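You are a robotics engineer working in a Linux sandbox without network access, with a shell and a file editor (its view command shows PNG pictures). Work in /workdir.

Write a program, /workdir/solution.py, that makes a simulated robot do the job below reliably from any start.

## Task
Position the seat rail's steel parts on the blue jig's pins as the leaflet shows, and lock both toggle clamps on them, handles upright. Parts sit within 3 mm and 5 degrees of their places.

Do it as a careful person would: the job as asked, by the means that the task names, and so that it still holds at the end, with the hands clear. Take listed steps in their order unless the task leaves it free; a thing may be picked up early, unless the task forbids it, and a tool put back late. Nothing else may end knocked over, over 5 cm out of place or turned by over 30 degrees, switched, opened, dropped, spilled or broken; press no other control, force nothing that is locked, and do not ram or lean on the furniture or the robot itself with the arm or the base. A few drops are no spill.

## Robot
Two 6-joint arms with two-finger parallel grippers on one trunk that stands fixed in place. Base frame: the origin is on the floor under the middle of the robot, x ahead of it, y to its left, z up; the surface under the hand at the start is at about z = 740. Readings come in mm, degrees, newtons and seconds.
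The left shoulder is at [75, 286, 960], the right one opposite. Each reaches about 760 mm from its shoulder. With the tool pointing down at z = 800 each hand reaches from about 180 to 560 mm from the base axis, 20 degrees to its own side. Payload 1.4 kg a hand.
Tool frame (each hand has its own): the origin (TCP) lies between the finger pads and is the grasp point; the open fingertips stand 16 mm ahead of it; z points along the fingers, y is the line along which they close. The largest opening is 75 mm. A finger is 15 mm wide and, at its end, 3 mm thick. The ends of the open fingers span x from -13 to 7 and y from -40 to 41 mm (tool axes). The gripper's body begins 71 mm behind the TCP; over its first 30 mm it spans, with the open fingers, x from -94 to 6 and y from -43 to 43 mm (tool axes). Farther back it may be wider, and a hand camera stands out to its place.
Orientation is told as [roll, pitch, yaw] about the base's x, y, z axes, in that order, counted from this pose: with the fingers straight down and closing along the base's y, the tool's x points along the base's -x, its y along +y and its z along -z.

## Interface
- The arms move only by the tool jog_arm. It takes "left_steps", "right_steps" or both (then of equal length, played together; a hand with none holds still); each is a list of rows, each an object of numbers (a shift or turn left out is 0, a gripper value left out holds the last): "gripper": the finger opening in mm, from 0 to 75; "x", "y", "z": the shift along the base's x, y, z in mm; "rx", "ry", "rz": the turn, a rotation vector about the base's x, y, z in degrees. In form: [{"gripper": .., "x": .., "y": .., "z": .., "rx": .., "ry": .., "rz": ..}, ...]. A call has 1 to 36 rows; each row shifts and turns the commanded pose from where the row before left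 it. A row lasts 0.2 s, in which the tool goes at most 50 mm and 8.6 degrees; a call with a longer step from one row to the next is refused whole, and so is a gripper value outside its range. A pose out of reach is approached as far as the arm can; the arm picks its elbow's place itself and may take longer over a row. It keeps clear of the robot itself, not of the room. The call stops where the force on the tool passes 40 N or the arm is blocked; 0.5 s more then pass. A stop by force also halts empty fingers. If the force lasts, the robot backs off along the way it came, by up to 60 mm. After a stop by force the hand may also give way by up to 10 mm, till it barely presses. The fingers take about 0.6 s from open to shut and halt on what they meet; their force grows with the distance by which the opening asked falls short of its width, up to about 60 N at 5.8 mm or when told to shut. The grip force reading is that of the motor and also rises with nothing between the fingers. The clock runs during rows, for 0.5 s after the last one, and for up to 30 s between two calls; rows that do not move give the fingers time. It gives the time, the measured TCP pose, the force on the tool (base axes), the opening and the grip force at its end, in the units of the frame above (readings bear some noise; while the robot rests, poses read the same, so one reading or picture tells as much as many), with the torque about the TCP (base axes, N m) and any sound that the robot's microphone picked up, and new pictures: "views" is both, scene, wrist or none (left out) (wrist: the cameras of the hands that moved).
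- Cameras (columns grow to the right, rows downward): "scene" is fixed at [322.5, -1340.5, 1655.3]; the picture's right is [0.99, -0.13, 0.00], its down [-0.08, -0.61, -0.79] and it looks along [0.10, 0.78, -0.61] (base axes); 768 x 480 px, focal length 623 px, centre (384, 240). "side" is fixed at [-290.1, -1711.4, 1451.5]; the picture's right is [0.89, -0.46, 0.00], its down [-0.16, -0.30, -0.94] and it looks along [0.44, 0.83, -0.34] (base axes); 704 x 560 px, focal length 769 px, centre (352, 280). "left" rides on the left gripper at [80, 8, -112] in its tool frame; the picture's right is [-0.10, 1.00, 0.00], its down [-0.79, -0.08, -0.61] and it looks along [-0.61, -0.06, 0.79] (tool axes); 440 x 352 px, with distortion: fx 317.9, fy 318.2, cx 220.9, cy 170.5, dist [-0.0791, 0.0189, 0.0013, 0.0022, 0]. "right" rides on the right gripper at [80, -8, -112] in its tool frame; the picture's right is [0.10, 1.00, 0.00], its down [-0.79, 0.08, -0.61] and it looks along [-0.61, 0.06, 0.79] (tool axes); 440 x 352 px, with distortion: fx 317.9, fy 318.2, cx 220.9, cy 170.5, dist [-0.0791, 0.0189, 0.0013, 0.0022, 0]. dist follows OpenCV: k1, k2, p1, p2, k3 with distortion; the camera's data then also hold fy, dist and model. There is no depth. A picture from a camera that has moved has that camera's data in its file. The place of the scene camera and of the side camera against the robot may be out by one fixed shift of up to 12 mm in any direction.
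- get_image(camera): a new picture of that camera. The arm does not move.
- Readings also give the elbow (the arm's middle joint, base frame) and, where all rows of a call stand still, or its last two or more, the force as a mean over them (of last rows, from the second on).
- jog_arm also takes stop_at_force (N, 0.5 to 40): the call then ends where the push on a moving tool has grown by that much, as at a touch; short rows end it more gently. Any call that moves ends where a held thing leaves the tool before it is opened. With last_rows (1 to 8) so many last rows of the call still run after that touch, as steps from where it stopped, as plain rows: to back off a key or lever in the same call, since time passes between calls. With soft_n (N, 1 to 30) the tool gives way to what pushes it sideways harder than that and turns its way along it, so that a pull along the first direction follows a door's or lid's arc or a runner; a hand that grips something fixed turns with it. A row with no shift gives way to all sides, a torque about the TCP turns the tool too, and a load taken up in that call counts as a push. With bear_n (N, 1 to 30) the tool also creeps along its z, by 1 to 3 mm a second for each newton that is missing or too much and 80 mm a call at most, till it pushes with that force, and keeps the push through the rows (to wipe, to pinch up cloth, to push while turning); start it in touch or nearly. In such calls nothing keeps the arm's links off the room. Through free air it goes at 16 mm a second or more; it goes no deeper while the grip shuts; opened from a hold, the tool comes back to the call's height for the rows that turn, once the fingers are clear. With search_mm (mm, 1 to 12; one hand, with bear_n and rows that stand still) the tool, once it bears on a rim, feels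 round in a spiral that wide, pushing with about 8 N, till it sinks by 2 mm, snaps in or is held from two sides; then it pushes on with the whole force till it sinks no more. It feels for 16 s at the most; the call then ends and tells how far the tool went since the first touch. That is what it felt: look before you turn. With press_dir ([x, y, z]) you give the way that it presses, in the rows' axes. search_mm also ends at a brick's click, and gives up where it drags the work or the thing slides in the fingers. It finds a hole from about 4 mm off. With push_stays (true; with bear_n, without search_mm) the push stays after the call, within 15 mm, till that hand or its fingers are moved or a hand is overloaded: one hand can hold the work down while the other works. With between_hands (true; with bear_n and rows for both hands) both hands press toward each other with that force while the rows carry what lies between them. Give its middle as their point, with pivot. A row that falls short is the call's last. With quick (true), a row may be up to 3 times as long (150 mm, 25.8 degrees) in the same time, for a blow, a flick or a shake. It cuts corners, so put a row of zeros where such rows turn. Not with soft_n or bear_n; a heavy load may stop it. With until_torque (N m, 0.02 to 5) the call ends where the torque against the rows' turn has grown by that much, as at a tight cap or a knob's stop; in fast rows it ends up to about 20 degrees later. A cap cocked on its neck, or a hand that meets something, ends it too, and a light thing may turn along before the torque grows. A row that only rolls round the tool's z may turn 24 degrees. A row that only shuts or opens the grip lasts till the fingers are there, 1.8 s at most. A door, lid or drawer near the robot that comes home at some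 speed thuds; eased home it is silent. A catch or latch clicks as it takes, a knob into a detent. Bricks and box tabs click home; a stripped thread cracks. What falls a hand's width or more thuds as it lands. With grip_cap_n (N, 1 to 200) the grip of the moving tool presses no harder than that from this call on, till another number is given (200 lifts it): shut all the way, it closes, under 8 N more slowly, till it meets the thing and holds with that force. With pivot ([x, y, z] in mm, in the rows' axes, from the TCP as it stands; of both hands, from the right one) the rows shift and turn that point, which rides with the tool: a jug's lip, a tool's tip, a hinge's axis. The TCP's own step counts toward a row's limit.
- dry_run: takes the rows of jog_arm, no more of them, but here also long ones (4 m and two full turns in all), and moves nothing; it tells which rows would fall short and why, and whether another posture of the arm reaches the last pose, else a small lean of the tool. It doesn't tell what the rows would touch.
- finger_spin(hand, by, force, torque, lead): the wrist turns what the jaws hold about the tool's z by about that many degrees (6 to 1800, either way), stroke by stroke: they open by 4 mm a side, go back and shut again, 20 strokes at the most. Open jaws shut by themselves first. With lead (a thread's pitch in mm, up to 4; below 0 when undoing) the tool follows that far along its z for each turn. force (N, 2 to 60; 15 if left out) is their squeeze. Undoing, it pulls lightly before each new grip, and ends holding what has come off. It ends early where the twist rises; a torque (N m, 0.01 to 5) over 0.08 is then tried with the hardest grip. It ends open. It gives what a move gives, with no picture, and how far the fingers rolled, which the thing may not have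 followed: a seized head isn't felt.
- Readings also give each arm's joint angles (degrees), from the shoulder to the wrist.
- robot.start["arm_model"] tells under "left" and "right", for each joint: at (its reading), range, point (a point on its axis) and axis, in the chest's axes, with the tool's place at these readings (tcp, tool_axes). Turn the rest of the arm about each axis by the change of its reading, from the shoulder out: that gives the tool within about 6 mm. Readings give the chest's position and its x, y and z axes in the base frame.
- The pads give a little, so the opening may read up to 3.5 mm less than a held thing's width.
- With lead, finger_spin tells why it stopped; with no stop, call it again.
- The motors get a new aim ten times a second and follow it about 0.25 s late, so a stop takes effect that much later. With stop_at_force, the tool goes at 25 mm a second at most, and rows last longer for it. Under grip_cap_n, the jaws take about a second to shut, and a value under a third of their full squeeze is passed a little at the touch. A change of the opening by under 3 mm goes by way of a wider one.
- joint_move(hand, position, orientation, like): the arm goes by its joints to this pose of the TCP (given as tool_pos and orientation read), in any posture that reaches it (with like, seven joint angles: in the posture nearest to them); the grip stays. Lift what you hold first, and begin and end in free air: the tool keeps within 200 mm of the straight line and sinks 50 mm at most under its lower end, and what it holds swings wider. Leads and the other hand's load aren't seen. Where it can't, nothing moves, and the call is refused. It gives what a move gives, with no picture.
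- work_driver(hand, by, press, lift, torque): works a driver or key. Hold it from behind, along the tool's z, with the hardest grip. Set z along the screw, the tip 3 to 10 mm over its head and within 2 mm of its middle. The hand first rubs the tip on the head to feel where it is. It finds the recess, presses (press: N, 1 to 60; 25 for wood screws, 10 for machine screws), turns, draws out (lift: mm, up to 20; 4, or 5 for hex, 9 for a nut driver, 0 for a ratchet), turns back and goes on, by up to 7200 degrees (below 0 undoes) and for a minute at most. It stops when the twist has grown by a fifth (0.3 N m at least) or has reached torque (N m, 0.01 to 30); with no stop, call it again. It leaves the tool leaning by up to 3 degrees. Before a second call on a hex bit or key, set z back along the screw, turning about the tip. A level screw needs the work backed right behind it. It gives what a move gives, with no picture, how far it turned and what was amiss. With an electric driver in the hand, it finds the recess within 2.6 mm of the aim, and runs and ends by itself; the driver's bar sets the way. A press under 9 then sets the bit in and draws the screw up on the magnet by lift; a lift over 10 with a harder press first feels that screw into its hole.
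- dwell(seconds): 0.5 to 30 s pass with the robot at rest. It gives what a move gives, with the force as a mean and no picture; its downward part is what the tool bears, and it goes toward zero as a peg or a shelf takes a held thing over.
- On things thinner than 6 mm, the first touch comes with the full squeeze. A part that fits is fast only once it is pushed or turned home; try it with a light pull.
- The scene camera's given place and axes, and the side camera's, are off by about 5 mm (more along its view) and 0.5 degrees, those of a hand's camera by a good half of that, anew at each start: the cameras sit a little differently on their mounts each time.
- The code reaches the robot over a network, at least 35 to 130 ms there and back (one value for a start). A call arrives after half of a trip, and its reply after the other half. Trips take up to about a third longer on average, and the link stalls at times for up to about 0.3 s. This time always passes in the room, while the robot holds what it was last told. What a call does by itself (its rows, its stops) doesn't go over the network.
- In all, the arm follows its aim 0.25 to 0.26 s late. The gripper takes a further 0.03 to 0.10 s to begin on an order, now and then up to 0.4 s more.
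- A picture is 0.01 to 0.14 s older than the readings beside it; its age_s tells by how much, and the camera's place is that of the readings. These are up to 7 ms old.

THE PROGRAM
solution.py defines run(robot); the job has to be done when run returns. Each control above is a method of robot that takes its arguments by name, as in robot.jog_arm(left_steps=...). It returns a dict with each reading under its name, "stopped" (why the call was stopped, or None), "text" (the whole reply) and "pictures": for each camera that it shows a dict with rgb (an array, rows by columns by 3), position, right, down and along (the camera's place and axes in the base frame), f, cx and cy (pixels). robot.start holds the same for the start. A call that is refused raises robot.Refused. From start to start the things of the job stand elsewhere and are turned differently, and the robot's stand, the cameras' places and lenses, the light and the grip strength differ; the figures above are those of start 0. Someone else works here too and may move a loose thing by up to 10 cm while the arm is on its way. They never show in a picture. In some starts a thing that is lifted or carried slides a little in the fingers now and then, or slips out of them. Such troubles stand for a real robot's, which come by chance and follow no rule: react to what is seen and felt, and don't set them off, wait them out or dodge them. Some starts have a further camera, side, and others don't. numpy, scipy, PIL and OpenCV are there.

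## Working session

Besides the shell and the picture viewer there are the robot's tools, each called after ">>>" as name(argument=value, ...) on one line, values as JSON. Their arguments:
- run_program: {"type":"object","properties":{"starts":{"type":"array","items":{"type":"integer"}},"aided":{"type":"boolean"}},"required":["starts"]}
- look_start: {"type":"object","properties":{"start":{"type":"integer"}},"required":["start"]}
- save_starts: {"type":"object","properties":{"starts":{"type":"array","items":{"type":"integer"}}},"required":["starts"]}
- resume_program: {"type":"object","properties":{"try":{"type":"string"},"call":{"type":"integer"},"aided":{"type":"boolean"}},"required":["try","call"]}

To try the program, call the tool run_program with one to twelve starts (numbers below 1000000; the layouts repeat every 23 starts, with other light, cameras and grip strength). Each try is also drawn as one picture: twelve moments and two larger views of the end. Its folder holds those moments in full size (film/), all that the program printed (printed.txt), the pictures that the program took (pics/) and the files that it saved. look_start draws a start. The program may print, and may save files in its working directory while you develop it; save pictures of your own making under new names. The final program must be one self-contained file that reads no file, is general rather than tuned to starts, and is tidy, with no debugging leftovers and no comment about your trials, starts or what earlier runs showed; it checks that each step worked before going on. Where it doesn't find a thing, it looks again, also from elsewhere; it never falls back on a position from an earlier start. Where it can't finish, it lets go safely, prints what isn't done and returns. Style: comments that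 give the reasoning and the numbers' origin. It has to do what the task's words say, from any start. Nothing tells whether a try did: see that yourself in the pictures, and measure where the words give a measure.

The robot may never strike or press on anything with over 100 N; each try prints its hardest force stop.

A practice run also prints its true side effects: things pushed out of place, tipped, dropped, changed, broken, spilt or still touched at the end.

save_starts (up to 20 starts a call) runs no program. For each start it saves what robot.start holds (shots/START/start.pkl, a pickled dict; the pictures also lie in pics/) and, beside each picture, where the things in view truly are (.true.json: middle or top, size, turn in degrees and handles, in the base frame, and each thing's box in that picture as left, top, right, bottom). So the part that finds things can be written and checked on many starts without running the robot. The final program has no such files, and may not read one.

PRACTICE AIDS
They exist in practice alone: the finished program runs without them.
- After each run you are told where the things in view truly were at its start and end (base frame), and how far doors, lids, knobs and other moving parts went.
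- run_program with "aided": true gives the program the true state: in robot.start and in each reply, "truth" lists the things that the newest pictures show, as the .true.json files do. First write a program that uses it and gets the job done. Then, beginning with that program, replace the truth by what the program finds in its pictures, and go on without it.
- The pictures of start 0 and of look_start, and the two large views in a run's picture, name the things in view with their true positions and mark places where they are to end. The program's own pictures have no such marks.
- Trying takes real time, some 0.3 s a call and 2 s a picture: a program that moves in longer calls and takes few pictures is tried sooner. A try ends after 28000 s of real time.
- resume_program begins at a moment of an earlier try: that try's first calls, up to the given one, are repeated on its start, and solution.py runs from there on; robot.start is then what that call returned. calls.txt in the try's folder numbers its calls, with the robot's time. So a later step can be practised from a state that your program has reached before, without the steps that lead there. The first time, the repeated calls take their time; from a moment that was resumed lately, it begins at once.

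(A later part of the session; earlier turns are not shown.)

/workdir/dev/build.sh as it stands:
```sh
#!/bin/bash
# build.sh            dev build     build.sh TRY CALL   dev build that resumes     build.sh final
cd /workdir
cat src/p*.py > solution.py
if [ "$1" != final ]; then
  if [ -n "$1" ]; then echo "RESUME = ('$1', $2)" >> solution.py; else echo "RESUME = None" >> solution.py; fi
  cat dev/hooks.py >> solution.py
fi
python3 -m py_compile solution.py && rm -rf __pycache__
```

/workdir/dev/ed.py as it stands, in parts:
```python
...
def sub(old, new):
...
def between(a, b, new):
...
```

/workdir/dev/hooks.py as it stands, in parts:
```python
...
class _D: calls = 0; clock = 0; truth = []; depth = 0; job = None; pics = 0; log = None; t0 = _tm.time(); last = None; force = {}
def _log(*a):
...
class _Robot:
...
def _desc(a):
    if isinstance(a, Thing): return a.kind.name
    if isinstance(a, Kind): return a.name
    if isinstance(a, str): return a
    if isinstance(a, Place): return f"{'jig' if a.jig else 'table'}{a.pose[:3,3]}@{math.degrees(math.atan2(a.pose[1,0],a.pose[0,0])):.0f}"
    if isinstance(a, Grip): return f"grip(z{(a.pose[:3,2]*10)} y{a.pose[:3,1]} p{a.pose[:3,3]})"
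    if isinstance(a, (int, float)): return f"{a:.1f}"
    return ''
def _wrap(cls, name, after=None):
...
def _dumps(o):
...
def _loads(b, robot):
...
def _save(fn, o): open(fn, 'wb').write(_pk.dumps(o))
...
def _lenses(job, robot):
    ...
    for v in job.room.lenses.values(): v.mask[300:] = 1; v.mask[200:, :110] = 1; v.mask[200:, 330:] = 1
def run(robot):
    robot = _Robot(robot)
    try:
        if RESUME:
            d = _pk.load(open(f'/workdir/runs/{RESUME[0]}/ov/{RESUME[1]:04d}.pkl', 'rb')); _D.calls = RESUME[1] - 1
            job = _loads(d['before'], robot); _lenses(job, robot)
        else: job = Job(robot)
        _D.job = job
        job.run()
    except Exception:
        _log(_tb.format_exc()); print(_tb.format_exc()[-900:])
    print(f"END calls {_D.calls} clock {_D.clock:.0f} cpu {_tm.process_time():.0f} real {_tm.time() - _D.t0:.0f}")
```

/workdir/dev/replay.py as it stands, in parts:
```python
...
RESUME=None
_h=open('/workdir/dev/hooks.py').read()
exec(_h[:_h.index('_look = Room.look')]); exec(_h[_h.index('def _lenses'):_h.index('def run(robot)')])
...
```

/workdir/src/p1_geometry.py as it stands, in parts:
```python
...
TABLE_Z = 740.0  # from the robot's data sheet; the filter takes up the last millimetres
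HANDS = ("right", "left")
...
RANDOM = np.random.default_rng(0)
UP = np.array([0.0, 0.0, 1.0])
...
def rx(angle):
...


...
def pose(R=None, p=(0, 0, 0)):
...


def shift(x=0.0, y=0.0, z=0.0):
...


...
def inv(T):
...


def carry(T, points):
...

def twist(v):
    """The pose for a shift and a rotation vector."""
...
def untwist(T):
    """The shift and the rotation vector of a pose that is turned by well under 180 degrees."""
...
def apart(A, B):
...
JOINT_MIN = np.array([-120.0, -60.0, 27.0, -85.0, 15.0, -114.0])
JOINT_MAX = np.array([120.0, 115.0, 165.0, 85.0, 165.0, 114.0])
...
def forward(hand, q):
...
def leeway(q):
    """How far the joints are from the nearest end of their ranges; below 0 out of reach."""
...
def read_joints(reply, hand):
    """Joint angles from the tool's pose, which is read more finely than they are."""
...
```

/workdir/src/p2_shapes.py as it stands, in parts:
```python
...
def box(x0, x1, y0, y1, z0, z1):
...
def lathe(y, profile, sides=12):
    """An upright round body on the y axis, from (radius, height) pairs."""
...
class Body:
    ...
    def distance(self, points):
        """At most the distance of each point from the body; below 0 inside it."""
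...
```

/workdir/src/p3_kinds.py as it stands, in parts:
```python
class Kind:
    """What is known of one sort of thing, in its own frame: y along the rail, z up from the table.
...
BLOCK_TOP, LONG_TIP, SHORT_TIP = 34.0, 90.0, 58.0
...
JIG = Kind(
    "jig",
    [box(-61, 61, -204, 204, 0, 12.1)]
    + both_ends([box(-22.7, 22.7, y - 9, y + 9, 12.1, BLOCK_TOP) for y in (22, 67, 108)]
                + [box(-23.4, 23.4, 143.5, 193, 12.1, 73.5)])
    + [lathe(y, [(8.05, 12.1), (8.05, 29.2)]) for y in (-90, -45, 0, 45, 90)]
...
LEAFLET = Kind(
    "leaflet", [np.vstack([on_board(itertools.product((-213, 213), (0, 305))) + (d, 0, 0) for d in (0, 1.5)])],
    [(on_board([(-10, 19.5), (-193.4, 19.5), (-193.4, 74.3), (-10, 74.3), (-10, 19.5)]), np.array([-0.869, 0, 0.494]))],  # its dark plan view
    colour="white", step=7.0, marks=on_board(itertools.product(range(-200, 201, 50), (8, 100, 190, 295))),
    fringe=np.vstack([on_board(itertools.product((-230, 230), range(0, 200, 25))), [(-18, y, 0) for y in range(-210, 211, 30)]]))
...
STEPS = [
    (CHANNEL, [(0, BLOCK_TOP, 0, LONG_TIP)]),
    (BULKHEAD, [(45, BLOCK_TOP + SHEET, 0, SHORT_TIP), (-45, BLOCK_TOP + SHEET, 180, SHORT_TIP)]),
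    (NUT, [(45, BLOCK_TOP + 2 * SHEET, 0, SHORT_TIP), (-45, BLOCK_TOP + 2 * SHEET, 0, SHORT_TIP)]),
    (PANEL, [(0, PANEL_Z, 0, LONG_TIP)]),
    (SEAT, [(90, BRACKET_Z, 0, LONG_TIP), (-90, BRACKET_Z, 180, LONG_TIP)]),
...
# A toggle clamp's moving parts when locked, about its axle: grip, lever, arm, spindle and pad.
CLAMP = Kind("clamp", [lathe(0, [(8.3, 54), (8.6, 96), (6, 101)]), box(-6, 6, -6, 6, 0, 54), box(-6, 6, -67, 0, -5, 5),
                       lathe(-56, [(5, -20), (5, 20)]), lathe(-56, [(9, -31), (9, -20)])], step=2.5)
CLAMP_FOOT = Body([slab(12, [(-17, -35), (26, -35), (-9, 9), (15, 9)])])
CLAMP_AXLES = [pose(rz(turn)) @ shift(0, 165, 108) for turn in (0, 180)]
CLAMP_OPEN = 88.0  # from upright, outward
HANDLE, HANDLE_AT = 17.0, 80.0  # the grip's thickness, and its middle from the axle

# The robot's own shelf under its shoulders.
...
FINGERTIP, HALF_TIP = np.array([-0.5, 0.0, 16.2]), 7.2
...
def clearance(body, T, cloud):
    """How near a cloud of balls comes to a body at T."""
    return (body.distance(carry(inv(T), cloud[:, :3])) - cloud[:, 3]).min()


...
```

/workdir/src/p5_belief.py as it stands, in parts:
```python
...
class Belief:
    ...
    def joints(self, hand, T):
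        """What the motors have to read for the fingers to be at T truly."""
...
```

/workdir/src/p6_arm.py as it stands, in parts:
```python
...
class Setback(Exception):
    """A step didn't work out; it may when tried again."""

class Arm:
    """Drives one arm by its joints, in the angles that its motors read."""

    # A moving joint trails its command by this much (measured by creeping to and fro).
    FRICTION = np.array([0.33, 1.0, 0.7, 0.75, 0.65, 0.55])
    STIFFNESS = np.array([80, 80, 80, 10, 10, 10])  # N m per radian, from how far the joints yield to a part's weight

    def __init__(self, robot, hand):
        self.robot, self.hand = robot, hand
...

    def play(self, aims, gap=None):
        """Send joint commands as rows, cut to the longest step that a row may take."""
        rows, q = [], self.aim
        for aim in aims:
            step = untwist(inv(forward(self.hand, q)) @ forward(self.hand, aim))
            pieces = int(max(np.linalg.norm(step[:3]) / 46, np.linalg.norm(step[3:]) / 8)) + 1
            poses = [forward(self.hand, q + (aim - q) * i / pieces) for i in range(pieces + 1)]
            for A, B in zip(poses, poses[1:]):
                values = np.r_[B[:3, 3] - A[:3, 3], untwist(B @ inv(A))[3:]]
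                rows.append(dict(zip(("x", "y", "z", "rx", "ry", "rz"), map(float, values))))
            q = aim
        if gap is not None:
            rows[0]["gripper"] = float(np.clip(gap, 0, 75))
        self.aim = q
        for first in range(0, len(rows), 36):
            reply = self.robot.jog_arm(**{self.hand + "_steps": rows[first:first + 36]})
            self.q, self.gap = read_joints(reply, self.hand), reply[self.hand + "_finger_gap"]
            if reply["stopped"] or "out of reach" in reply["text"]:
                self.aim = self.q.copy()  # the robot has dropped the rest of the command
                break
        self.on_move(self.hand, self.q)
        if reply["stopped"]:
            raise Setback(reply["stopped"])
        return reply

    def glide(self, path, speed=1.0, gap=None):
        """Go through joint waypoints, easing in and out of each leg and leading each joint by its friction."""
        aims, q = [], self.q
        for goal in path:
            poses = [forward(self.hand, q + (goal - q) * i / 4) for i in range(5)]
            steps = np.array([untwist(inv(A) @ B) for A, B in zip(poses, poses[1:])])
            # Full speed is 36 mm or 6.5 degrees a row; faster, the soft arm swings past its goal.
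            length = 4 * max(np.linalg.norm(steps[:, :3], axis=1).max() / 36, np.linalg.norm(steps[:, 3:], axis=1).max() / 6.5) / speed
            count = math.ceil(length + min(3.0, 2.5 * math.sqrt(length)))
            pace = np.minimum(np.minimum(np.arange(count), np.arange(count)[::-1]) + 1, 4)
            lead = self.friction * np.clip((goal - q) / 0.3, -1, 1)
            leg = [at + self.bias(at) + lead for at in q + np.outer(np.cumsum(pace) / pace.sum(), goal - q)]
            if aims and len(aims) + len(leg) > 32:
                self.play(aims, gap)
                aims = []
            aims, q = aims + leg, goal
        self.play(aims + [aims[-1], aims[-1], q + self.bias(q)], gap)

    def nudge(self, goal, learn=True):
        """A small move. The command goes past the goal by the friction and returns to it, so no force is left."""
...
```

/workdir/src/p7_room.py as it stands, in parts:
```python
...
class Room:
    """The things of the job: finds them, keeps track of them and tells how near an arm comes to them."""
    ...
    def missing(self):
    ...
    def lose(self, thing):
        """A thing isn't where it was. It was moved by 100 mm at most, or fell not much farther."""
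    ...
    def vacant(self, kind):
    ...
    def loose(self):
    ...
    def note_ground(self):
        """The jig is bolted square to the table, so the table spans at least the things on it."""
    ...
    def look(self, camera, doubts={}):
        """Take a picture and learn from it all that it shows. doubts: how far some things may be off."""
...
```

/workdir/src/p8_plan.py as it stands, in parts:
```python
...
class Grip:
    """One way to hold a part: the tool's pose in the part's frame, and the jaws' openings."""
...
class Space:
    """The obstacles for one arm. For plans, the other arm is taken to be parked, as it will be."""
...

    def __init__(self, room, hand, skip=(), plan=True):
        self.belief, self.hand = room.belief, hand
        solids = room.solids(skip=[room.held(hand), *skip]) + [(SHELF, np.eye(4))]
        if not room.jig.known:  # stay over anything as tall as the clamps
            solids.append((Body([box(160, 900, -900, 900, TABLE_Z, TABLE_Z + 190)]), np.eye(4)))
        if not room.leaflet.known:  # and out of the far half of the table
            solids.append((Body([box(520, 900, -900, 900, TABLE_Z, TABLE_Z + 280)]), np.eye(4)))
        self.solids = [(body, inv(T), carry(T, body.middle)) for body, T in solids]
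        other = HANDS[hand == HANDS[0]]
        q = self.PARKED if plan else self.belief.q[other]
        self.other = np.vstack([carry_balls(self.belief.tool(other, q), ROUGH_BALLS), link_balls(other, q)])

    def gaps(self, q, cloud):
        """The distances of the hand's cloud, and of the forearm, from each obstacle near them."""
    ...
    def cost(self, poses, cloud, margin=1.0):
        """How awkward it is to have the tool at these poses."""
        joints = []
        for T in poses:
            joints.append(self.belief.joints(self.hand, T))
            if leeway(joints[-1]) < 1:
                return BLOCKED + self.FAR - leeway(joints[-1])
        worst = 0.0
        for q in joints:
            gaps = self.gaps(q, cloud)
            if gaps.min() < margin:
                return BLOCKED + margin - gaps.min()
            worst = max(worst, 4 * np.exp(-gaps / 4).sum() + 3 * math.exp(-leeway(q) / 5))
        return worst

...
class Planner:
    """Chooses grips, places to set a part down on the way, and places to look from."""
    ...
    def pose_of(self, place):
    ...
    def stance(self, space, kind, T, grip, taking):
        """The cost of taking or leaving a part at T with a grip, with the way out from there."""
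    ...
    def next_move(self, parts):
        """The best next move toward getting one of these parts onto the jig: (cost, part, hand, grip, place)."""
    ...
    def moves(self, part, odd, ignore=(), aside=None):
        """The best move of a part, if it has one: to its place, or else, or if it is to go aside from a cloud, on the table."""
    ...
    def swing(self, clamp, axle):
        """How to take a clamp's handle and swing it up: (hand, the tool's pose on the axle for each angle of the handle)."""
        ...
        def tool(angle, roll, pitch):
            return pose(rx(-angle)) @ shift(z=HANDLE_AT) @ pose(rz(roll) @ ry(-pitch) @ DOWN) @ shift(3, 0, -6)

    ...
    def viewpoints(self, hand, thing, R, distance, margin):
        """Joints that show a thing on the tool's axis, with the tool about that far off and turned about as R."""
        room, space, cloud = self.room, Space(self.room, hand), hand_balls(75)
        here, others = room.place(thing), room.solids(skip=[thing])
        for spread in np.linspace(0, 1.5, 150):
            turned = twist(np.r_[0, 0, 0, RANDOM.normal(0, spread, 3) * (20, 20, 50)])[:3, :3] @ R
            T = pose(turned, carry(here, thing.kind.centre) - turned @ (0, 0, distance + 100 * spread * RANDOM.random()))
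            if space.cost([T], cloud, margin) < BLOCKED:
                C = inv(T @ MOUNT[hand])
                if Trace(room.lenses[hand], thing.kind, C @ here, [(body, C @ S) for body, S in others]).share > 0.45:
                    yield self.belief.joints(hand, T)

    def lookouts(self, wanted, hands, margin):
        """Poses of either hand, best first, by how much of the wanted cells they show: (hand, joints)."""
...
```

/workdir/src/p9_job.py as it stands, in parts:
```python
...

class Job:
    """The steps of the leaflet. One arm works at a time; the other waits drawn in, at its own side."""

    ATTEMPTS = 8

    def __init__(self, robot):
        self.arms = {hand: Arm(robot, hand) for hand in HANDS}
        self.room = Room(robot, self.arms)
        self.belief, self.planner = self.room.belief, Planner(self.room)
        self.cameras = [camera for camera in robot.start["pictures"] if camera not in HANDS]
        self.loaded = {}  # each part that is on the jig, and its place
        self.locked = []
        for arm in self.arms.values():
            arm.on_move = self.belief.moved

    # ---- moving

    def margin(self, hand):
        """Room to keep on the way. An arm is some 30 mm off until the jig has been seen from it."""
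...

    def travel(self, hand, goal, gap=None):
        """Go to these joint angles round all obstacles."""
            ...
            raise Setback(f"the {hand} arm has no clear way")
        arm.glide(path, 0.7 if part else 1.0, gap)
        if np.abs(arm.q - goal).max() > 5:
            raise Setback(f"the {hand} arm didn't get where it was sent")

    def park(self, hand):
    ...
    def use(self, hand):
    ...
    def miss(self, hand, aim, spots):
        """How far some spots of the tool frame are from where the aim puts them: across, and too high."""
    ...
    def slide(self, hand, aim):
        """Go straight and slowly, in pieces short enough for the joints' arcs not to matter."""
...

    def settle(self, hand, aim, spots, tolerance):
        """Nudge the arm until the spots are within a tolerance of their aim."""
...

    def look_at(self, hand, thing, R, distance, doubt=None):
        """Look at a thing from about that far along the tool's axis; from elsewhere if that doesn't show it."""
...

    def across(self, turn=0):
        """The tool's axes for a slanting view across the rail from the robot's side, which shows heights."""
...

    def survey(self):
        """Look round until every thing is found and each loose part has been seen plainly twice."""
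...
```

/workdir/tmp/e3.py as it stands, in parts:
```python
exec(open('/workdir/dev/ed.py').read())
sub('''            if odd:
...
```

```bash
cd /workdir; cat > tmp/e4.py <<'E'
exec(open('/workdir/dev/ed.py').read())
between('CLAMP = Kind("clamp"','CLAMP_FOOT =','''CLAMP = Kind(
    "clamp", [lathe(0, [(7.5, 53), (8.6, 96), (5, 98.5)]), box(-6.3, 6.3, -7, 7, 9, 53), box(-6.5, 6.5, -64.5, -14, -4.5, 4.5),
              lathe(-55, [(2.4, -22), (2.4, 15)]), lathe(-55, [(8.5, -30), (8.5, -22)])], step=2.5)
''')
sub('''            reply = self.robot.jog_arm(**{self.hand + "_steps": rows[first:first + 36]})
''','''            try:
                reply = self.robot.jog_arm(**{self.hand + "_steps": rows[first:first + 36]})
            except self.robot.Refused as refusal:
                self.aim = before
                raise Setback(str(refusal)) from refusal
''') if 0 else None
between('    def play(self, aims, gap=None):','    def glide(','''    def play(self, aims, gap=None):
        """Send joint commands as rows, cut to the longest step that a row may take."""
        path = [self.aim]
        for aim in aims:
            step = untwist(inv(forward(self.hand, path[-1])) @ forward(self.hand, aim))
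            pieces = int(max(np.linalg.norm(step[:3]) / 46, np.linalg.norm(step[3:]) / 8)) + 1
            path.extend(np.linspace(path[-1], aim, pieces + 1)[1:])
        for first in range(0, len(path) - 1, 36):
            piece, rows = path[first:first + 37], []
            for A, B in itertools.pairwise(forward(self.hand, q) for q in piece):
                values = np.r_[B[:3, 3] - A[:3, 3], untwist(B @ inv(A))[3:]]
                rows.append(dict(zip(("x", "y", "z", "rx", "ry", "rz"), map(float, values))))
            if gap is not None:
                rows[0]["gripper"] = float(gap)
            try:
                reply = self.robot.jog_arm(**{self.hand + "_steps": rows})
            except self.robot.Refused as refusal:
                raise Setback(str(refusal)) from refusal
            self.q, self.gap = read_joints(reply, self.hand), reply[self.hand + "_finger_gap"]
            self.on_move(self.hand, self.q)
            # After a stop, or a pose out of reach, the robot drops the rest of its command.
            cut_short = reply["stopped"] or "out of reach" in reply["text"]
            self.aim = self.q.copy() if cut_short else piece[-1]
            if reply["stopped"]:
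                raise (Slip if "left the tool" in reply["stopped"] else Setback)(reply["stopped"])
            if cut_short:
                break

''')
sub('''class Arm:''','''class Slip(Setback):
    """The robot felt a part leave its fingers."""


class Arm:''')
sub('''            T = pose(turned, carry(here, thing.kind.centre) - turned @ (0, 0, distance + 100 * spread * RANDOM.random()))
''','''            # The free part of the picture, beyond the fingers, lies about a ray 23 degrees from the tool's axis.
            ahead = distance + 100 * spread * RANDOM.random()
            T = pose(turned, carry(here, thing.kind.centre) - turned @ (min(0, 33 - 0.42 * ahead), 0, ahead))
''')
sub('"""Joints that show a thing on the tool\'s axis, with the tool about that far off and turned about as R."""','"""Joints that show a thing, with the tool about that far off and turned about as R."""')
between('class Job:','    # ---- moving','''class Job:
    """The steps of the leaflet. One arm works at a time; the other waits drawn in, at its own side."""

    PATIENCE = 16  # moves and setbacks that one step of the leaflet may take

    def __init__(self, robot):
        self.arms = {hand: Arm(robot, hand) for hand in HANDS}
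        self.room = Room(robot, self.arms)
        self.belief, self.planner = self.room.belief, Planner(self.room)
        self.cameras = [camera for camera in robot.start["pictures"] if camera not in HANDS]
        self.way_out = UP  # from where the working hand is
        self.locked = []
        for arm in self.arms.values():
            arm.on_move = self.belief.moved

''')
sub('''        arm.glide(path, 0.7 if part else 1.0, gap)
''','''        self.way_out = UP
        arm.glide(path, 0.7 if part else 1.0, gap)
''')
sub('''    def look_at(self, hand''','''    def press(self, hand, aim, spots, tolerance):
        """Nudge the arm down to an aim, with up to 10 mm (some 15 N) of extra push. Tells how far above it it stays."""
        push, high = 0.0, math.inf
        for _ in range(4):
            self.arms[hand].nudge(self.belief.joints(hand, shift(z=-push) @ aim), learn=False)
            before, high = high, self.miss(hand, aim, spots)[1]
            if high < tolerance or (push > 4 and before - high < 0.4):
                break
            push = min(push + max(high, 2), 10)
        return high

    def look_at(self, hand''')
between('    def survey(self):','def run(robot):','''    def survey(self, needed):
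        """Look round until every thing is found and each loose part has been seen plainly twice.

        The search is longer while a thing of the needed kinds is missing."""
        room = self.room
        lacking = lambda: [thing.kind.name for thing in room.missing() if thing.kind in (JIG, LEAFLET, *needed)]
        for looks in range(45):
            doubtful = [part for part in room.loose() if part.sightings < 2]
            raw = [hand for hand in HANDS if room.jig_views[hand] < 2]
            if not (room.missing() or doubtful or raw) or (looks >= 20 and not lacking()):
                break
            if looks % 10 == 0 and (looks or not room.jig.known):
                for hand in HANDS:
                    self.park(hand)
                room.unseen = np.maximum(room.unseen, 0.05)
                for camera in self.cameras:
                    if room.missing():
                        room.look(camera)
            near = lambda thing, size: np.exp(-0.5 * np.square((room.CELLS - room.place(thing)[:3, 3]) / size).sum(1))
            if room.jig.known and raw:
                wanted, hands = near(room.jig, 60), raw[:1]
            else:
                wanted = room.unseen * bool(room.missing()) * (near(room.jig, 300) if room.jig.known else 1)
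                wanted, hands = wanted + sum(near(part, 20) for part in doubtful) * max(wanted.max(), 0.01), HANDS
            for hand, goal in self.planner.lookouts(wanted, hands, max(map(self.margin, hands)) + 5)[:3]:
                try:
                    self.use(hand)
                    self.travel(hand, goal, 75)
                except Setback:
                    continue
                room.look(hand)
                break
        if lacking():
            raise LookupError("not found: " + ", ".join(lacking()))
        room.note_ground()

    # ---- loading

    def pick(self, part, hand, grip):
        room, belief, arm, kind = self.room, self.belief, self.arms[hand], part.kind
        aim = lambda height=0.0: room.place(part) @ shift(*grip.way * height) @ grip.coming
        planned, tips = aim(), FINGERTIP[None]
        self.use(hand)
        if not self.look_at(hand, part, planned[:3, :3], 90 + kind.body.high[2]) or apart(aim(), planned) > 20:
            raise Setback(f"the {kind.name} isn't where it was")
        if self.planner.stance(Space(room, hand, skip=[part], slack=1.0), kind, room.place(part), grip, True) >= BLOCKED:
            raise Setback(f"the {kind.name} lies otherwise than it seemed")
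        rise = self.planner.rise(room.place(part))
        self.travel(hand, belief.joints(hand, aim(rise)), grip.wide)
        room.look(hand)
        if part.fit is None or apart(aim(), planned) > 20:
            raise Setback(f"the {kind.name} isn't where it was")
        self.way_out = room.place(part)[:3, :3] @ grip.way
        self.settle(hand, aim(rise), tips, 2.5)
        self.slide(hand, aim(rise / 2.5))
        self.settle(hand, aim(rise / 2.5), tips, 2.0)
        self.slide(hand, aim(1))
        self.settle(hand, aim(), tips, 1.2)

        # The closing jaws centre the part and square it to the pads; the rest stays as it was.
        lay, on_pins, grasp = room.place(part), part.parent is room.jig, belief.tool(hand)
        in_hand = inv(grip.pose @ twist(untwist(inv(aim()) @ grasp) * (1, 0, 1, 0, 1, 0)))
        askew = 0.4 * np.abs(untwist(inv(grip.pose) @ grip.coming)[3:])  # friction may leave some of it
        arm.grip(grip.shut)
        part.grip = grip
        belief.put(part, in_hand, np.r_[1.2, 0.8, 1.2, 2 + askew], parent=hand, pivot=shift(*FINGERTIP))
        if abs(arm.gap - abs(grip.width)) < 6:
            arm.load = kind.weight, carry(in_hand, kind.centre)
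            for height in np.arange(8, rise, 10) if on_pins else []:  # in short steps, not to jam it
                arm.nudge(belief.joints(hand, shift(z=height) @ grasp), learn=False)
            self.slide(hand, shift(*self.way_out * rise) @ grasp)
            if self.in_fingers(part, hand):
                return
            self.slide(hand, shift(*self.way_out * (rise - 20 if on_pins else 4)) @ grasp)
        arm.grip(grip.wide)
        belief.put(part, lay, kind.spread)
        raise Setback(f"the {kind.name} wasn't gripped well")

    def in_fingers(self, part, hand):
        """See how the part sits in the fingers: as it was, slid a little, or swung about the pads."""
        for doubt in (Room.SLID, 2.5 * Room.SLID, (6, 2, 6, 4, 30, 4)):
            self.room.look(hand, {part: doubt})
            if part.fit:
                return True
        return False

    def put(self, part, hand, place):
        room, belief, arm, kind = self.room, self.belief, self.arms[hand], part.kind
        held = lambda: inv(belief.tool(hand)) @ room.place(part)
        aim = lambda height: shift(z=height) @ self.planner.pose_of(place) @ inv(held())
        holes = lambda: carry(held(), kind.holes)

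        def check():
            if place.jig and not self.in_fingers(part, hand):
                raise Setback(f"the {kind.name} isn't seen in the fingers")
            grip = Grip(inv(held()), part.grip.width)
            if self.planner.stance(Space(room, hand, slack=2.0), kind, self.planner.pose_of(place), grip, False) >= BLOCKED:
                raise Setback(f"the {kind.name} sits in the fingers otherwise than planned")

        rise, hover = self.planner.rise(self.planner.pose_of(place)), place.through + 5
        self.travel(hand, belief.joints(hand, aim(rise)))
        if not place.jig:
            room.look(hand)
        check()
        self.settle(hand, aim(rise), holes(), 2.0)
        self.slide(hand, aim(hover + 3))
        if place.jig:
            check()
            self.settle(hand, aim(hover), holes(), 1.0)
        # Down in short steps: a part that has missed its pin holds the soft arm back.
        for height in [h for h in (hover - 9, hover - 17, *np.arange(hover - 29, 0, -12)) if h > 2] + [0]:
            if self.press(hand, aim(height), holes(), 3.5 if height else 1.0) > (4.5 if place.jig else 10):
                raise Setback(f"the {kind.name} doesn't go down")
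        arm.grip(part.grip.free)
        belief.put(part, place.pose, [0.5, 0.5, 0.3, 0.3, 0.3, 1.5] if place.jig else [2, 2, 0.3, 0.1, 0.1, 2], parent=place.jig)
        self.slide(hand, shift(z=rise) @ belief.tool(hand))

    def seated(self, part, hand, place):
        """Whether a part is seen within 2 mm and 3.5 degrees of a place: the task's limits, less what a fit may be off."""
        for turn, doubt in ((0, 1), (40, 1), (-40, 3), (0, 3)):
            if self.look_at(hand, part, self.across(turn), 110, doubt * np.array([1.5, 1.5, 3, 3, 3, 4])):
                error = untwist(inv(self.planner.pose_of(place)) @ self.room.place(part))
                if np.linalg.norm(error[:3]) < 2 and np.linalg.norm(error[3:]) < 3.5:
                    # The pins hold it truer than a fit tells; from now on it helps to place the cameras.
                    self.belief.put(part, place.pose, [0.4, 0.4, 0.2, 0.2, 0.2, 25 / part.kind.body.radius], parent=place.jig)
                    return True
        if part.known and part.fit is None:
            self.room.lose(part)
        return False

    def next_move_in_hand(self, part, kind):
        """A part that is left in the hand goes on to its place if it is of this kind and is seen, or else onto the table."""
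        onward = part.kind is kind and self.in_fingers(part, part.parent)
        for move in self.planner.moves(part, False, aside=None if onward else np.zeros((0, 4))):
            return move
        raise Setback(f"no place to set the {part.kind.name} down is within reach")

    def load(self, kind):
        """Move one part a step on: onto one of this kind's places, or on the table where that helps."""
        room = self.room
        if part := next(filter(None, map(room.held, HANDS)), None):
            _, part, hand, _, place = self.next_move_in_hand(part, kind)
        else:
            self.survey([kind])
            _, part, hand, grip, place = self.planner.next_move([part for part in room.parts if part.kind is kind and part not in room.loaded])
            self.pick(part, hand, grip)
        self.put(part, hand, place)
        if not place.jig:
            self.look_at(hand, part, self.belief.tool(hand)[:3, :3], 120)
        elif self.seated(part, hand, place):
            room.loaded[part] = min(room.places[kind], key=lambda other: apart(other.pose, place.pose))
        else:
            raise Setback(f"the {kind.name} doesn't sit right")

    # ---- clamping

    def upright(self, hand, clamp, axle):
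        """Look at a clamp's handle, and tell whether it stands upright; its angle is seen to about 1 degree."""
        for turn, doubt in ((0, 2), (30, 8), (-30, 30)):
            if self.look_at(hand, clamp, self.across(turn), 130, (0, 0, 0, doubt, 0, 0)):
                return abs(self.room.angle(clamp, axle)) < 2.5
        raise Setback("a clamp's handle isn't seen")

    def lock(self, clamp, axle):
        """Pinch a clamp's handle, swing it up, push it home and see that it stays there."""
        room, belief = self.room, self.belief
        hand, arc = self.planner.swing(clamp, axle)
        arm, aim = self.arms[hand], lambda angle: room.place(room.jig) @ axle @ arc(angle)
        self.use(hand)
        if not self.upright(hand, clamp, axle):
            now, tips = room.angle(clamp, axle), FINGERTIP[None]
            self.travel(hand, belief.joints(hand, aim(now) @ shift(z=-40)), HANDLE + 14)
            room.look(hand)
            self.way_out = -aim(now)[:3, 2]
            self.settle(hand, aim(now) @ shift(z=-40), tips, 2.5)
            self.slide(hand, aim(now))
            self.settle(hand, aim(now), tips, 1.5)
            arm.grip(HANDLE - 4)  # lightly, so that the handle can turn between the pads
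            if arm.gap < HANDLE - 3:
                raise Setback("the fingers missed a clamp's handle")
            try:
                # The toggle resists over its last 8 degrees. It is home when the pinch gets no farther at about
                # upright; each degree of command beyond that presses with some 4 N.
                for angle in np.r_[np.arange(now - 8, 8, -8), np.arange(4, -9, -2)]:
                    arm.nudge(belief.joints(hand, aim(angle)), learn=False)
                    pinch = carry(inv(room.place(room.jig) @ axle) @ belief.tool(hand), PINCH)
                    before, now = now, math.degrees(math.atan2(pinch[1], pinch[2]))
                    if now < 2 and now - angle > 2.5 and before - now < 0.8:
                        break
            finally:
                belief.put(clamp, axle @ pose(rx(-max(now, 0))), [0.3, 0.3, 0.3, 3, 0.2, 0.2], parent=room.jig)
                self.way_out = -belief.tool(hand)[:3, 2]
                arm.grip(HANDLE + 14)
            self.slide(hand, belief.tool(hand) @ shift(z=-40))
            if not self.upright(hand, clamp, axle):
                raise Setback("a clamp's handle isn't upright")
        self.locked.append(clamp)

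    # ---- the whole

    def back_off(self):
        """After a setback, a hand that is down among the things goes out the way it came."""
        for hand, arm in self.arms.items():
            if not self.room.held(hand):
                arm.load = None
            tool = self.belief.tool(hand)
            tips = pose(None, carry(tool, FINGERTIP))
            if tips[2, 3] < TABLE_Z + LONG_TIP + 40 or not np.allclose(self.way_out, UP) and arm.gap < 70:
                length = max(self.planner.rise(tips @ shift(z=-20)), 40)
                for step in np.linspace(0, length, int(length / 12) + 1)[1:]:
                    arm.nudge(self.belief.joints(hand, shift(*self.way_out * step) @ tool).clip(JOINT_MIN, JOINT_MAX), learn=False)

    def insist(self, step, done):
        """Repeat a step until it is done, backing off after each setback."""
        troubled = False
        for _ in range(self.PATIENCE):
            try:
                if troubled:
                    troubled = False
                    self.back_off()
                step()
            except Setback as setback:
                print("Trying again:", setback)
                troubled = True
                for part in filter(None, map(self.room.held, HANDS)) if isinstance(setback, Slip) else []:
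                    self.room.lose(part)
            if done():
                return
        raise TimeoutError("too many setbacks")

    def work(self):
        for kind, _ in STEPS:
            if self.room.vacant(kind):
                self.insist(lambda: self.load(kind), lambda: not self.room.vacant(kind))
        for clamp, axle in zip(self.room.clamps, CLAMP_AXLES):
            self.insist(lambda: self.lock(clamp, axle), lambda: clamp in self.locked)

    def stand_clear(self):
        """Set down whatever is still held, and draw both arms in."""
        for part in filter(None, map(self.room.held, HANDS)):
            self.put(part, part.parent, self.next_move_in_hand(part, None)[-1])
        for hand in HANDS:
            self.park(hand)

    def undone(self):
        parts = [f"{kind.name} not in place" for kind, _ in STEPS for _ in self.room.vacant(kind)]
        return parts + ["clamp not locked"] * (len(self.room.clamps) - len(self.locked))


''')
between('def run(robot):',None,'''def run(robot):
    job = Job(robot)
    resting = lambda: all(np.abs(arm.q - Space.PARKED).max() <= 5 for arm in job.arms.values())
    for task in (job.work, lambda: job.insist(job.stand_clear, resting)):
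        try:
            task()
        except Exception as trouble:  # whatever stopped the work, the hands still have to let go and clear off
            print("Giving up:", trouble)
    print("Not done: " + ", ".join(job.undone()) if job.undone() else "All parts are on their pins and both clamps are locked.")
''')
sub('''    def __init__(self, room, hand, skip=(), plan=True):
        self.belief, self.hand = room.belief, hand''','''    def __init__(self, room, hand, skip=(), plan=True, slack=0.0):
        """slack: how much of the usual room to spare (mm, and degrees at the joints) a plan may have lost since it was made."""
        self.belief, self.hand, self.slack = room.belief, hand, slack''')
sub('            if leeway(joints[-1]) < 1:\n','            if leeway(joints[-1]) < 1 - self.slack:\n')
sub('            if gaps.min() < margin:\n','            if gaps.min() < margin - self.slack:\n')
sub('''HANDLE, HANDLE_AT = 17.0, 80.0  # the grip's thickness, and its middle from the axle''','''HANDLE, HANDLE_AT = 17.0, 80.0  # the grip's thickness, and its middle from the axle
PINCH = np.array([-3.0, 0.0, 6.0])  # the spot between the pads that holds it''')
sub('@ shift(3, 0, -6)','@ shift(*-PINCH)')
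sub('''    return (body.distance(carry(inv(T), cloud[:, :3])) - cloud[:, 3]).min()''','''    return (body.distance(carry(inv(T), cloud[:, :3])) - cloud[:, 3]).min(initial=math.inf)''')
E
python3 tmp/e4.py; python3 --version
cat > dev/wraps.py <<'E'
for _n in ('survey', 'pick', 'put', 'back_off', 'look_at', 'lock'): _wrap(Job, _n)
_wrap(Job, 'travel', lambda s, r, hand, goal, gap=None: f"{hand} {s.belief.tool(hand)[:3,3]} q{goal.round()} off{s.arms[hand].q-goal}")
_wrap(Job, 'settle', lambda s, r, hand, aim, spots, tol: f"tol {tol} miss {np.array(s.miss(hand,aim,spots))} sag{s.arms[hand].sag}")
_wrap(Job, 'press', lambda s, r, hand, aim, spots, tol: f"tol {tol} miss {np.array(s.miss(hand,aim,spots))}")
_wrap(Job, 'slide', lambda s, r, hand, aim: f"miss {untwist(inv(aim)@s.belief.tool(hand))} F{np.array(_D.last[hand+'_wrist_force'])}")
_wrap(Arm, 'nudge', lambda s, r, goal, learn=True: f"off {s.q-goal} dp {forward(s.hand,s.q)[:3,3]-forward(s.hand,goal)[:3,3]} F{np.array(_D.last[s.hand+'_wrist_force'])}")
_wrap(Arm, 'grip', lambda s, r, gap: f"{gap} -> {s.gap} {_D.last[s.hand+'_gripper_force']}N")
_wrap(Planner, 'next_move', lambda s, r, parts: f"{s.room.place(r[1])[:3,3]} -> " + ' '.join(map(_desc, r)))
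_wrap(Job, 'seated', lambda s, r, part, hand, place: f"{r} {part.kind.name} {untwist(inv(s.planner.pose_of(place)) @ s.room.place(part))}")
_route = Space.route
def _route2(s, goal, cloud, margin):
    r = _route(s, goal, cloud, margin)
    if r is None: _log('ROUTE None', margin); _save(f'ov/route{_D.calls:04d}.pkl', dict(before=_dumps(_D.job), hand=s.hand, goal=goal, cloud=cloud, margin=margin))
    return r
Space.route = _route2
E
python3 - <<'E'
s=open('/workdir/dev/hooks.py').read()
i=s.index('def run(robot):')
s=s[:i]+'''_run, _Job = run, Job
def run(robot):
    global Job
    robot = _Robot(robot); _os.makedirs('ov', exist_ok=True)
    if RESUME:
        d = _pk.load(open(f'/workdir/runs/{RESUME[0]}/ov/{RESUME[1]:04d}.pkl', 'rb')); _D.calls = RESUME[1] - 1
        job = _loads(d['before'], robot); _lenses(job, robot)
    else: job = _Job(robot)
    _D.job = job; Job = lambda r: job; work = job.work
    def work2():
        try: work()
        except Exception: _log(_tb.format_exc()); print(_tb.format_exc()[-500:]); raise
    _Job.work = lambda s: work2()
    _run(robot)
    print(f"END calls {_D.calls} clock {_D.clock:.0f} cpu {_tm.process_time():.0f} real {_tm.time() - _D.t0:.0f}")
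'''
s=s.replace('''f"grip(z{(a.pose[:3,2]*10)} y{a.pose[:3,1]} p{a.pose[:3,3]})"''','''f"grip(w{a.width} pitch{-math.degrees(math.asin(a.pose[2,0])):.0f}" + ('' if np.allclose(a.pose, a.coming) else f" askew{untwist(inv(a.pose)@a.coming)[3:].round()} way{a.way}") + ')\'''')
open('/workdir/dev/hooks.py','w').write(s)
E
dev/build.sh && echo built
```

```text
Python 3.13.15
built
```

```bash
cd /workdir; cat > tmp/e5.py <<'E'
exec(open('/workdir/dev/ed.py').read())
sub('''        self.way_out = UP  # from where the working hand is
''','''        self.way_out = {}  # for a hand that is down among the things, the pose to back off to
''')
sub('''        self.way_out = UP
        arm.glide''','''        self.way_out.pop(hand, None)
        arm.glide''')
sub('''        self.way_out = room.place(part)[:3, :3] @ grip.way
''','''        self.way_out[hand] = aim(rise)
''')
sub('''        lay, on_pins, grasp = room.place(part), part.parent is room.jig, belief.tool(hand)
''','''        lay, on_pins, grasp = room.place(part), part.parent is room.jig, belief.tool(hand)
        lifted = lambda height: shift(*lay[:3, :3] @ grip.way * height) @ grasp
''')
sub('''            for height in np.arange(8, rise, 10) if on_pins else []:  # in short steps, not to jam it
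                arm.nudge(belief.joints(hand, shift(z=height) @ grasp), learn=False)
            self.slide(hand, shift(*self.way_out * rise) @ grasp)
''','''            (self.creep if on_pins else self.slide)(hand, lifted(rise))
''')
sub('''self.slide(hand, shift(*self.way_out * (rise - 20 if on_pins else 4)) @ grasp)''','''self.slide(hand, lifted(rise - 12 if on_pins else 4))''')
sub('''    def settle(self, hand''','''    def creep(self, hand, aim):
        """Go straight in short steps that leave no force behind, so that a part on its pins doesn't jam."""
        start = self.belief.tool(hand)
        step = untwist(inv(start) @ aim)
        for share in np.linspace(0, 1, int(np.linalg.norm(step[:3]) / 10) + 2)[1:]:
            self.arms[hand].nudge(self.belief.joints(hand, start @ twist(step * share)).clip(JOINT_MIN - 2, JOINT_MAX + 2), learn=False)

    def settle(self, hand''')
sub('''        check()
        self.settle(hand, aim(rise), holes(), 2.0)
''','''        check()
        self.way_out[hand] = aim(rise)
        self.settle(hand, aim(rise), holes(), 2.0)
''')
sub('''            self.way_out = -aim(now)[:3, 2]
''','''            self.way_out[hand] = aim(now) @ shift(z=-40)
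''')
sub('''            if arm.gap < HANDLE - 3:
                raise Setback("the fingers missed a clamp's handle")
            try:
''','''            try:
                if arm.gap < HANDLE - 3:
                    raise Setback("the fingers missed a clamp's handle")
''')
sub('''                self.way_out = -belief.tool(hand)[:3, 2]
                arm.grip(HANDLE + 14)
            self.slide(hand, belief.tool(hand) @ shift(z=-40))
''','''                self.way_out[hand] = belief.tool(hand) @ shift(z=-40)
                arm.grip(HANDLE + 14)
            self.slide(hand, self.way_out[hand])
''')
between('    def back_off(self):','    def insist(','''    def back_off(self):
        """After a setback, a hand that is down among the things goes out the way it came."""
        for hand, arm in self.arms.items():
            if not self.room.held(hand):
                arm.load = None
            if hand in self.way_out and apart(self.way_out[hand], self.belief.tool(hand)) > 5:
                self.creep(hand, self.way_out[hand])
            self.way_out.pop(hand, None)

''')
E
python3 tmp/e5.py; dev/build.sh && echo built
```

```text
built
```

>>> run_program(starts=[0,2,4,5], aided=true)

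```text
start 0: the program ran to its end; ended at 1050 s after 449 calls; force stops 0; side effects: none; picture: runs/014_start0/film.png
truly, at the start (base frame, mm): deep rail channel middle [574.0, 275.0, 753.0], turned -179.0 degrees; shallow closing panel middle [405.0, -606.0, 748.0], turned -94.0 degrees; dark bulkhead middle [405.0, -232.0, 751.0], turned 85.0 degrees; weld nut middle [371.0, -301.0, 745.0], turned 10.0 degrees; seat bracket middle [403.0, 106.0, 759.0], turned -98.0 degrees; dark bulkhead middle [394.0, -47.0, 751.0], turned -98.0 degrees; weld nut middle [347.0, -174.0, 745.0], turned 47.0 degrees; seat bracket middle [546.0, -476.0, 759.0], turned -147.0 degrees; belt bracket middle [393.0, -375.0, 757.0], turned -152.0 degrees; yellow toggle clamp arm middle [532.0, -359.0, 891.0], turned to 88.0 degrees (shut -3.0, open 91.0); red toggle clamp arm middle [532.0, -40.0, 891.0], turned to 88.0 degrees (shut -3.0, open 91.0); red toggle clamp middle [532.0, 24.0, 851.0], turned to 88.0 degrees (shut 0.0, open 88.0); yellow toggle clamp middle [532.0, -423.0, 851.0], turned to 88.0 degrees (shut 0.0, open 88.0)
truly, at the end (base frame, mm): deep rail channel middle [532.0, -200.0, 787.0], turned -90.0 degrees; shallow closing panel middle [532.0, -200.0, 808.0], turned 90.0 degrees; dark bulkhead middle [532.0, -152.0, 787.0], turned 89.0 degrees; weld nut middle [532.0, -155.0, 782.0], turned -90.0 degrees; seat bracket middle [532.0, -294.0, 824.0], turned -90.0 degrees; dark bulkhead middle [532.0, -247.0, 787.0], turned -90.0 degrees; weld nut middle [532.0, -245.0, 782.0], turned 149.0 degrees; seat bracket middle [532.0, -106.0, 824.0], turned 90.0 degrees; belt bracket middle [532.0, -200.0, 822.0], turned -89.0 degrees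; yellow toggle clamp middle [532.0, -364.0, 906.0], turned to -0.0 degrees (shut 0.0, open 88.0); yellow toggle clamp arm middle [532.0, -322.0, 843.0], turned to -0.6 degrees (shut -3.0, open 91.0)
truly, parts that move: yellow toggle clamp arm turns from -3 (shut) to 91 (open) degrees: 88 at the start, -0.6 to 88 on the way, -0.6 at the end; red toggle clamp arm turns from -3 (shut) to 91 (open) degrees: 88 at the start, -0.6 to 88 on the way, -0.6 at the end; red toggle clamp turns from 0 (shut) to 88 (open) degrees: 88 at the start, -0 to 88 on the way, -0 at the end; yellow toggle clamp turns from 0 (shut) to 88 (open) degrees: 88 at the start, -0 to 88 on the way, -0 at the end
Trying again: the bulkhead isn't where it was
Trying again: the bulkhead doesn't sit right
Trying again: the belt bracket doesn't go down
All parts are on their pins and both clamps are locked.
END calls 449 clock 1050 cpu 266 real 1748

start 2: the program ran to its end; ended at 1096 s after 483 calls; force stops 0; side effects: none; picture: runs/014_start2/film.png
truly, at the start (base frame, mm): deep rail channel middle [291.0, 80.0, 753.0], turned 88.0 degrees; shallow closing panel middle [349.0, -655.0, 748.0], turned 72.0 degrees; dark bulkhead middle [251.0, -299.0, 751.0], turned 103.0 degrees; weld nut middle [237.0, -179.0, 745.0], turned 101.0 degrees; seat bracket middle [590.0, 73.0, 759.0], turned 156.0 degrees; dark bulkhead middle [297.0, -145.0, 751.0], turned -110.0 degrees; weld nut middle [525.0, -211.0, 745.0], turned -125.0 degrees; seat bracket middle [525.0, -531.0, 759.0], turned -110.0 degrees; belt bracket middle [280.0, -416.0, 757.0], turned 150.0 degrees; yellow toggle clamp arm middle [432.0, -409.0, 891.0], turned to 88.0 degrees (shut -3.0, open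 91.0); red toggle clamp arm middle [432.0, -91.0, 891.0], turned to 88.0 degrees (shut -3.0, open 91.0); red toggle clamp middle [432.0, -27.0, 851.0], turned to 88.0 degrees (shut 0.0, open 88.0); yellow toggle clamp middle [432.0, -473.0, 851.0], turned to 88.0 degrees (shut 0.0, open 88.0); leaflet middle [724.0, -230.0, 873.0], turned -84.0 degrees
truly, at the end (base frame, mm): deep rail channel middle [432.0, -250.0, 787.0], turned -90.0 degrees; shallow closing panel middle [432.0, -250.0, 808.0], turned 90.0 degrees; dark bulkhead middle [432.0, -202.0, 787.0], turned 88.0 degrees; weld nut middle [432.0, -205.0, 782.0], turned -92.0 degrees; seat bracket middle [432.0, -156.0, 824.0], turned 90.0 degrees; dark bulkhead middle [432.0, -298.0, 787.0], turned -90.0 degrees; weld nut middle [432.0, -295.0, 782.0], turned -149.0 degrees; seat bracket middle [432.0, -344.0, 824.0], turned -90.0 degrees; belt bracket middle [432.0, -250.0, 822.0], turned -90.0 degrees; yellow toggle clamp middle [432.0, -414.0, 906.0], turned to -0.0 degrees (shut 0.0, open 88.0); yellow toggle clamp arm middle [432.0, -372.0, 843.0], turned to -0.6 degrees (shut -3.0, open 91.0); red toggle clamp arm middle [432.0, -128.0, 843.0], turned to -0.6 degrees (shut -3.0, open 91.0); red toggle clamp middle [432.0, -86.0, 906.0], turned to -0.0 degrees (shut 0.0, open 88.0)
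truly, parts that move: yellow toggle clamp arm turns from -3 (shut) to 91 (open) degrees: 88 at the start, -0.6 to 88 on the way, -0.6 at the end; red toggle clamp arm turns from -3 (shut) to 91 (open) degrees: 88 at the start, -0.6 to 88 on the way, -0.6 at the end; red toggle clamp turns from 0 (shut) to 88 (open) degrees: 88 at the start, -0 to 88 on the way, -0 at the end; yellow toggle clamp turns from 0 (shut) to 88 (open) degrees: 88 at the start, -0 to 88 on the way, -0 at the end
Trying again: the right arm won't come to rest at its aim
Trying again: the right arm won't come to rest at its aim
Trying again: the right arm won't come to rest at its aim
Trying again: the belt bracket isn't where it was
Trying again: the belt bracket doesn't sit right
All parts are on their pins and both clamps are locked.
END calls 483 clock 1096 cpu 265 real 1803

start 4: the program ran to its end; ended at 1168 s after 506 calls; force stops 0; side effects: none; picture: runs/014_start4/film.png
truly, at the start (base frame, mm): deep rail channel middle [414.0, 259.0, 753.0], turned 82.0 degrees; shallow closing panel middle [329.0, -451.0, 748.0], turned 119.0 degrees; dark bulkhead middle [364.0, -19.0, 751.0], turned 75.0 degrees; weld nut middle [302.0, 117.0, 745.0], turned 140.0 degrees; seat bracket middle [655.0, 41.0, 759.0], turned 155.0 degrees; dark bulkhead middle [291.0, -31.0, 751.0], turned 108.0 degrees; weld nut middle [573.0, -258.0, 745.0], turned 71.0 degrees; seat bracket middle [511.0, -487.0, 759.0], turned 146.0 degrees; belt bracket middle [345.0, -133.0, 757.0], turned 114.0 degrees; red toggle clamp arm middle [482.0, -40.0, 891.0], turned to 88.0 degrees (shut -3.0, open 91.0); red toggle clamp middle [482.0, 23.0, 851.0], turned to 88.0 degrees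 (shut 0.0, open 88.0); yellow toggle clamp arm middle [482.0, -359.0, 891.0], turned to 88.0 degrees (shut -3.0, open 91.0); yellow toggle clamp middle [482.0, -423.0, 851.0], turned to 88.0 degrees (shut 0.0, open 88.0)
truly, at the end (base frame, mm): deep rail channel middle [482.0, -200.0, 787.0], turned -90.0 degrees; shallow closing panel middle [482.0, -200.0, 808.0], turned -90.0 degrees; dark bulkhead middle [482.0, -153.0, 787.0], turned 90.0 degrees; weld nut middle [482.0, -155.0, 782.0], turned -30.0 degrees; seat bracket middle [482.0, -106.0, 824.0], turned 90.0 degrees; dark bulkhead middle [482.0, -247.0, 787.0], turned -90.0 degrees; seat bracket middle [482.0, -294.0, 824.0], turned -90.0 degrees; belt bracket middle [482.0, -200.0, 822.0], turned -90.0 degrees; yellow toggle clamp middle [482.0, -364.0, 906.0], turned to -0.0 degrees (shut 0.0, open 88.0); yellow toggle clamp arm middle [482.0, -322.0, 843.0], turned to -0.6 degrees (shut -3.0, open 91.0); red toggle clamp arm middle [482.0, -78.0, 843.0], turned to -0.6 degrees (shut -3.0, open 91.0)
truly, parts that move: red toggle clamp arm turns from -3 (shut) to 91 (open) degrees: 88 at the start, -0.6 to 88 on the way, -0.6 at the end; red toggle clamp turns from 0 (shut) to 88 (open) degrees: 88 at the start, -0 to 88 on the way, -0 at the end; yellow toggle clamp arm turns from -3 (shut) to 91 (open) degrees: 88 at the start, -0.6 to 88 on the way, -0.6 at the end; yellow toggle clamp turns from 0 (shut) to 88 (open) degrees: 88 at the start, -0 to 88 on the way, -0 at the end
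Trying again: the nut isn't where it was
Trying again: the panel doesn't go down
Trying again: the left arm won't come to rest at its aim
Trying again: the left arm won't come to rest at its aim
All parts are on their pins and both clamps are locked.
END calls 506 clock 1168 cpu 290 real 1913

start 5: the program ran to its end; ended at 791 s after 317 calls; force stops 0; side effects: none; picture: runs/014_start5/film.png
truly, at the start (base frame, mm): deep rail channel middle [398.0, 582.0, 753.0], turned 6.0 degrees; shallow closing panel middle [291.0, -204.0, 748.0], turned -116.0 degrees; dark bulkhead middle [328.0, 136.0, 751.0], turned 10.0 degrees; weld nut middle [233.0, 115.0, 745.0], turned 160.0 degrees; seat bracket middle [490.0, 464.0, 759.0], turned 99.0 degrees; dark bulkhead middle [286.0, 380.0, 751.0], turned 143.0 degrees; weld nut middle [455.0, -46.0, 745.0], turned -130.0 degrees; seat bracket middle [490.0, -194.0, 759.0], turned -56.0 degrees; belt bracket middle [262.0, 262.0, 757.0], turned -95.0 degrees; red toggle clamp arm middle [432.0, 359.0, 891.0], turned to 88.0 degrees (shut -3.0, open 91.0); red toggle clamp middle [432.0, 423.0, 851.0], turned to 88.0 degrees (shut 0.0, open 88.0); yellow toggle clamp middle [432.0, -23.0, 851.0], turned to 88.0 degrees (shut 0.0, open 88.0); yellow toggle clamp arm middle [432.0, 41.0, 891.0], turned to 88.0 degrees (shut -3.0, open 91.0)
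truly, at the end (base frame, mm): deep rail channel middle [432.0, 200.0, 787.0], turned 90.0 degrees; shallow closing panel middle [291.0, -204.0, 748.0], turned -116.0 degrees; dark bulkhead middle [432.0, 248.0, 787.0], turned 88.0 degrees; weld nut middle [432.0, 245.0, 782.0], turned 89.0 degrees; seat bracket middle [490.0, 464.0, 759.0], turned 99.0 degrees; dark bulkhead middle [432.0, 153.0, 787.0], turned -90.0 degrees; weld nut middle [453.0, -47.0, 745.0], turned -132.0 degrees; seat bracket middle [490.0, -194.0, 759.0], turned -56.0 degrees; belt bracket middle [262.0, 262.0, 757.0], turned -95.0 degrees; red toggle clamp arm middle [432.0, 359.0, 891.0], turned to 88.0 degrees (shut -3.0, open 91.0); red toggle clamp middle [432.0, 423.0, 851.0], turned to 88.0 degrees (shut 0.0, open 88.0); yellow toggle clamp arm middle [432.0, 41.0, 891.0], turned to 88.0 degrees (shut -3.0, open 91.0)
truly, parts that move: red toggle clamp arm turns from -3 (shut) to 91 (open) degrees: 88 at the start, 88 to 88 on the way, 88 at the end; red toggle clamp turns from 0 (shut) to 88 (open) degrees: 88 at the start, 88 to 88 on the way, 88 at the end; yellow toggle clamp turns from 0 (shut) to 88 (open) degrees: 88 at the start, 88 to 88 on the way, 88 at the end; yellow toggle clamp arm turns from -3 (shut) to 91 (open) degrees: 88 at the start, 88 to 88 on the way, 88 at the end
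Trying again: the bulkhead isn't where it was
Trying again: the left arm won't come to rest at its aim
Trying again: the nut doesn't go down
Trying again: the nut doesn't go down
Trying again: the nut isn't where it was
Trying again: the nut wasn't gripped well
Trying again: the nut isn't where it was
Trying again: the nut isn't where it was
Trying again: the nut isn't where it was
Trying again: the nut isn't where it was
Trying again: the nut isn't where it was
Trying again: the nut isn't where it was
Trying again: the nut isn't where it was
Trying again: the nut isn't where it was
Trying again: the nut isn't where it was
Traceback (most recent call last):
  File "solution.py", line 1980, in work2
    try: work()
         ~~~~^^
  File "solution.py", line 1854, in work
    self.insist(lambda: self.load(kind), lambda: not self.room.vacant(kind))
    ~~~~~~~~~~~^^^^^^^^^^^^^^^^^^^^^^^^^^^^^^^^^^^^^^^^^^^^^^^^^^^^^^^^^^^^^
  File "solution.py", line 1849, in insist
    raise TimeoutError("too many setbacks")
TimeoutError: too many setbacks

Giving up: too many setbacks
Not done: nut not in place, panel not in place, seat bracket not in place, seat bracket not in place, belt bracket not in place, clamp not locked, clamp not locked
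END calls 317 clock 790 cpu 276 real 1379
```

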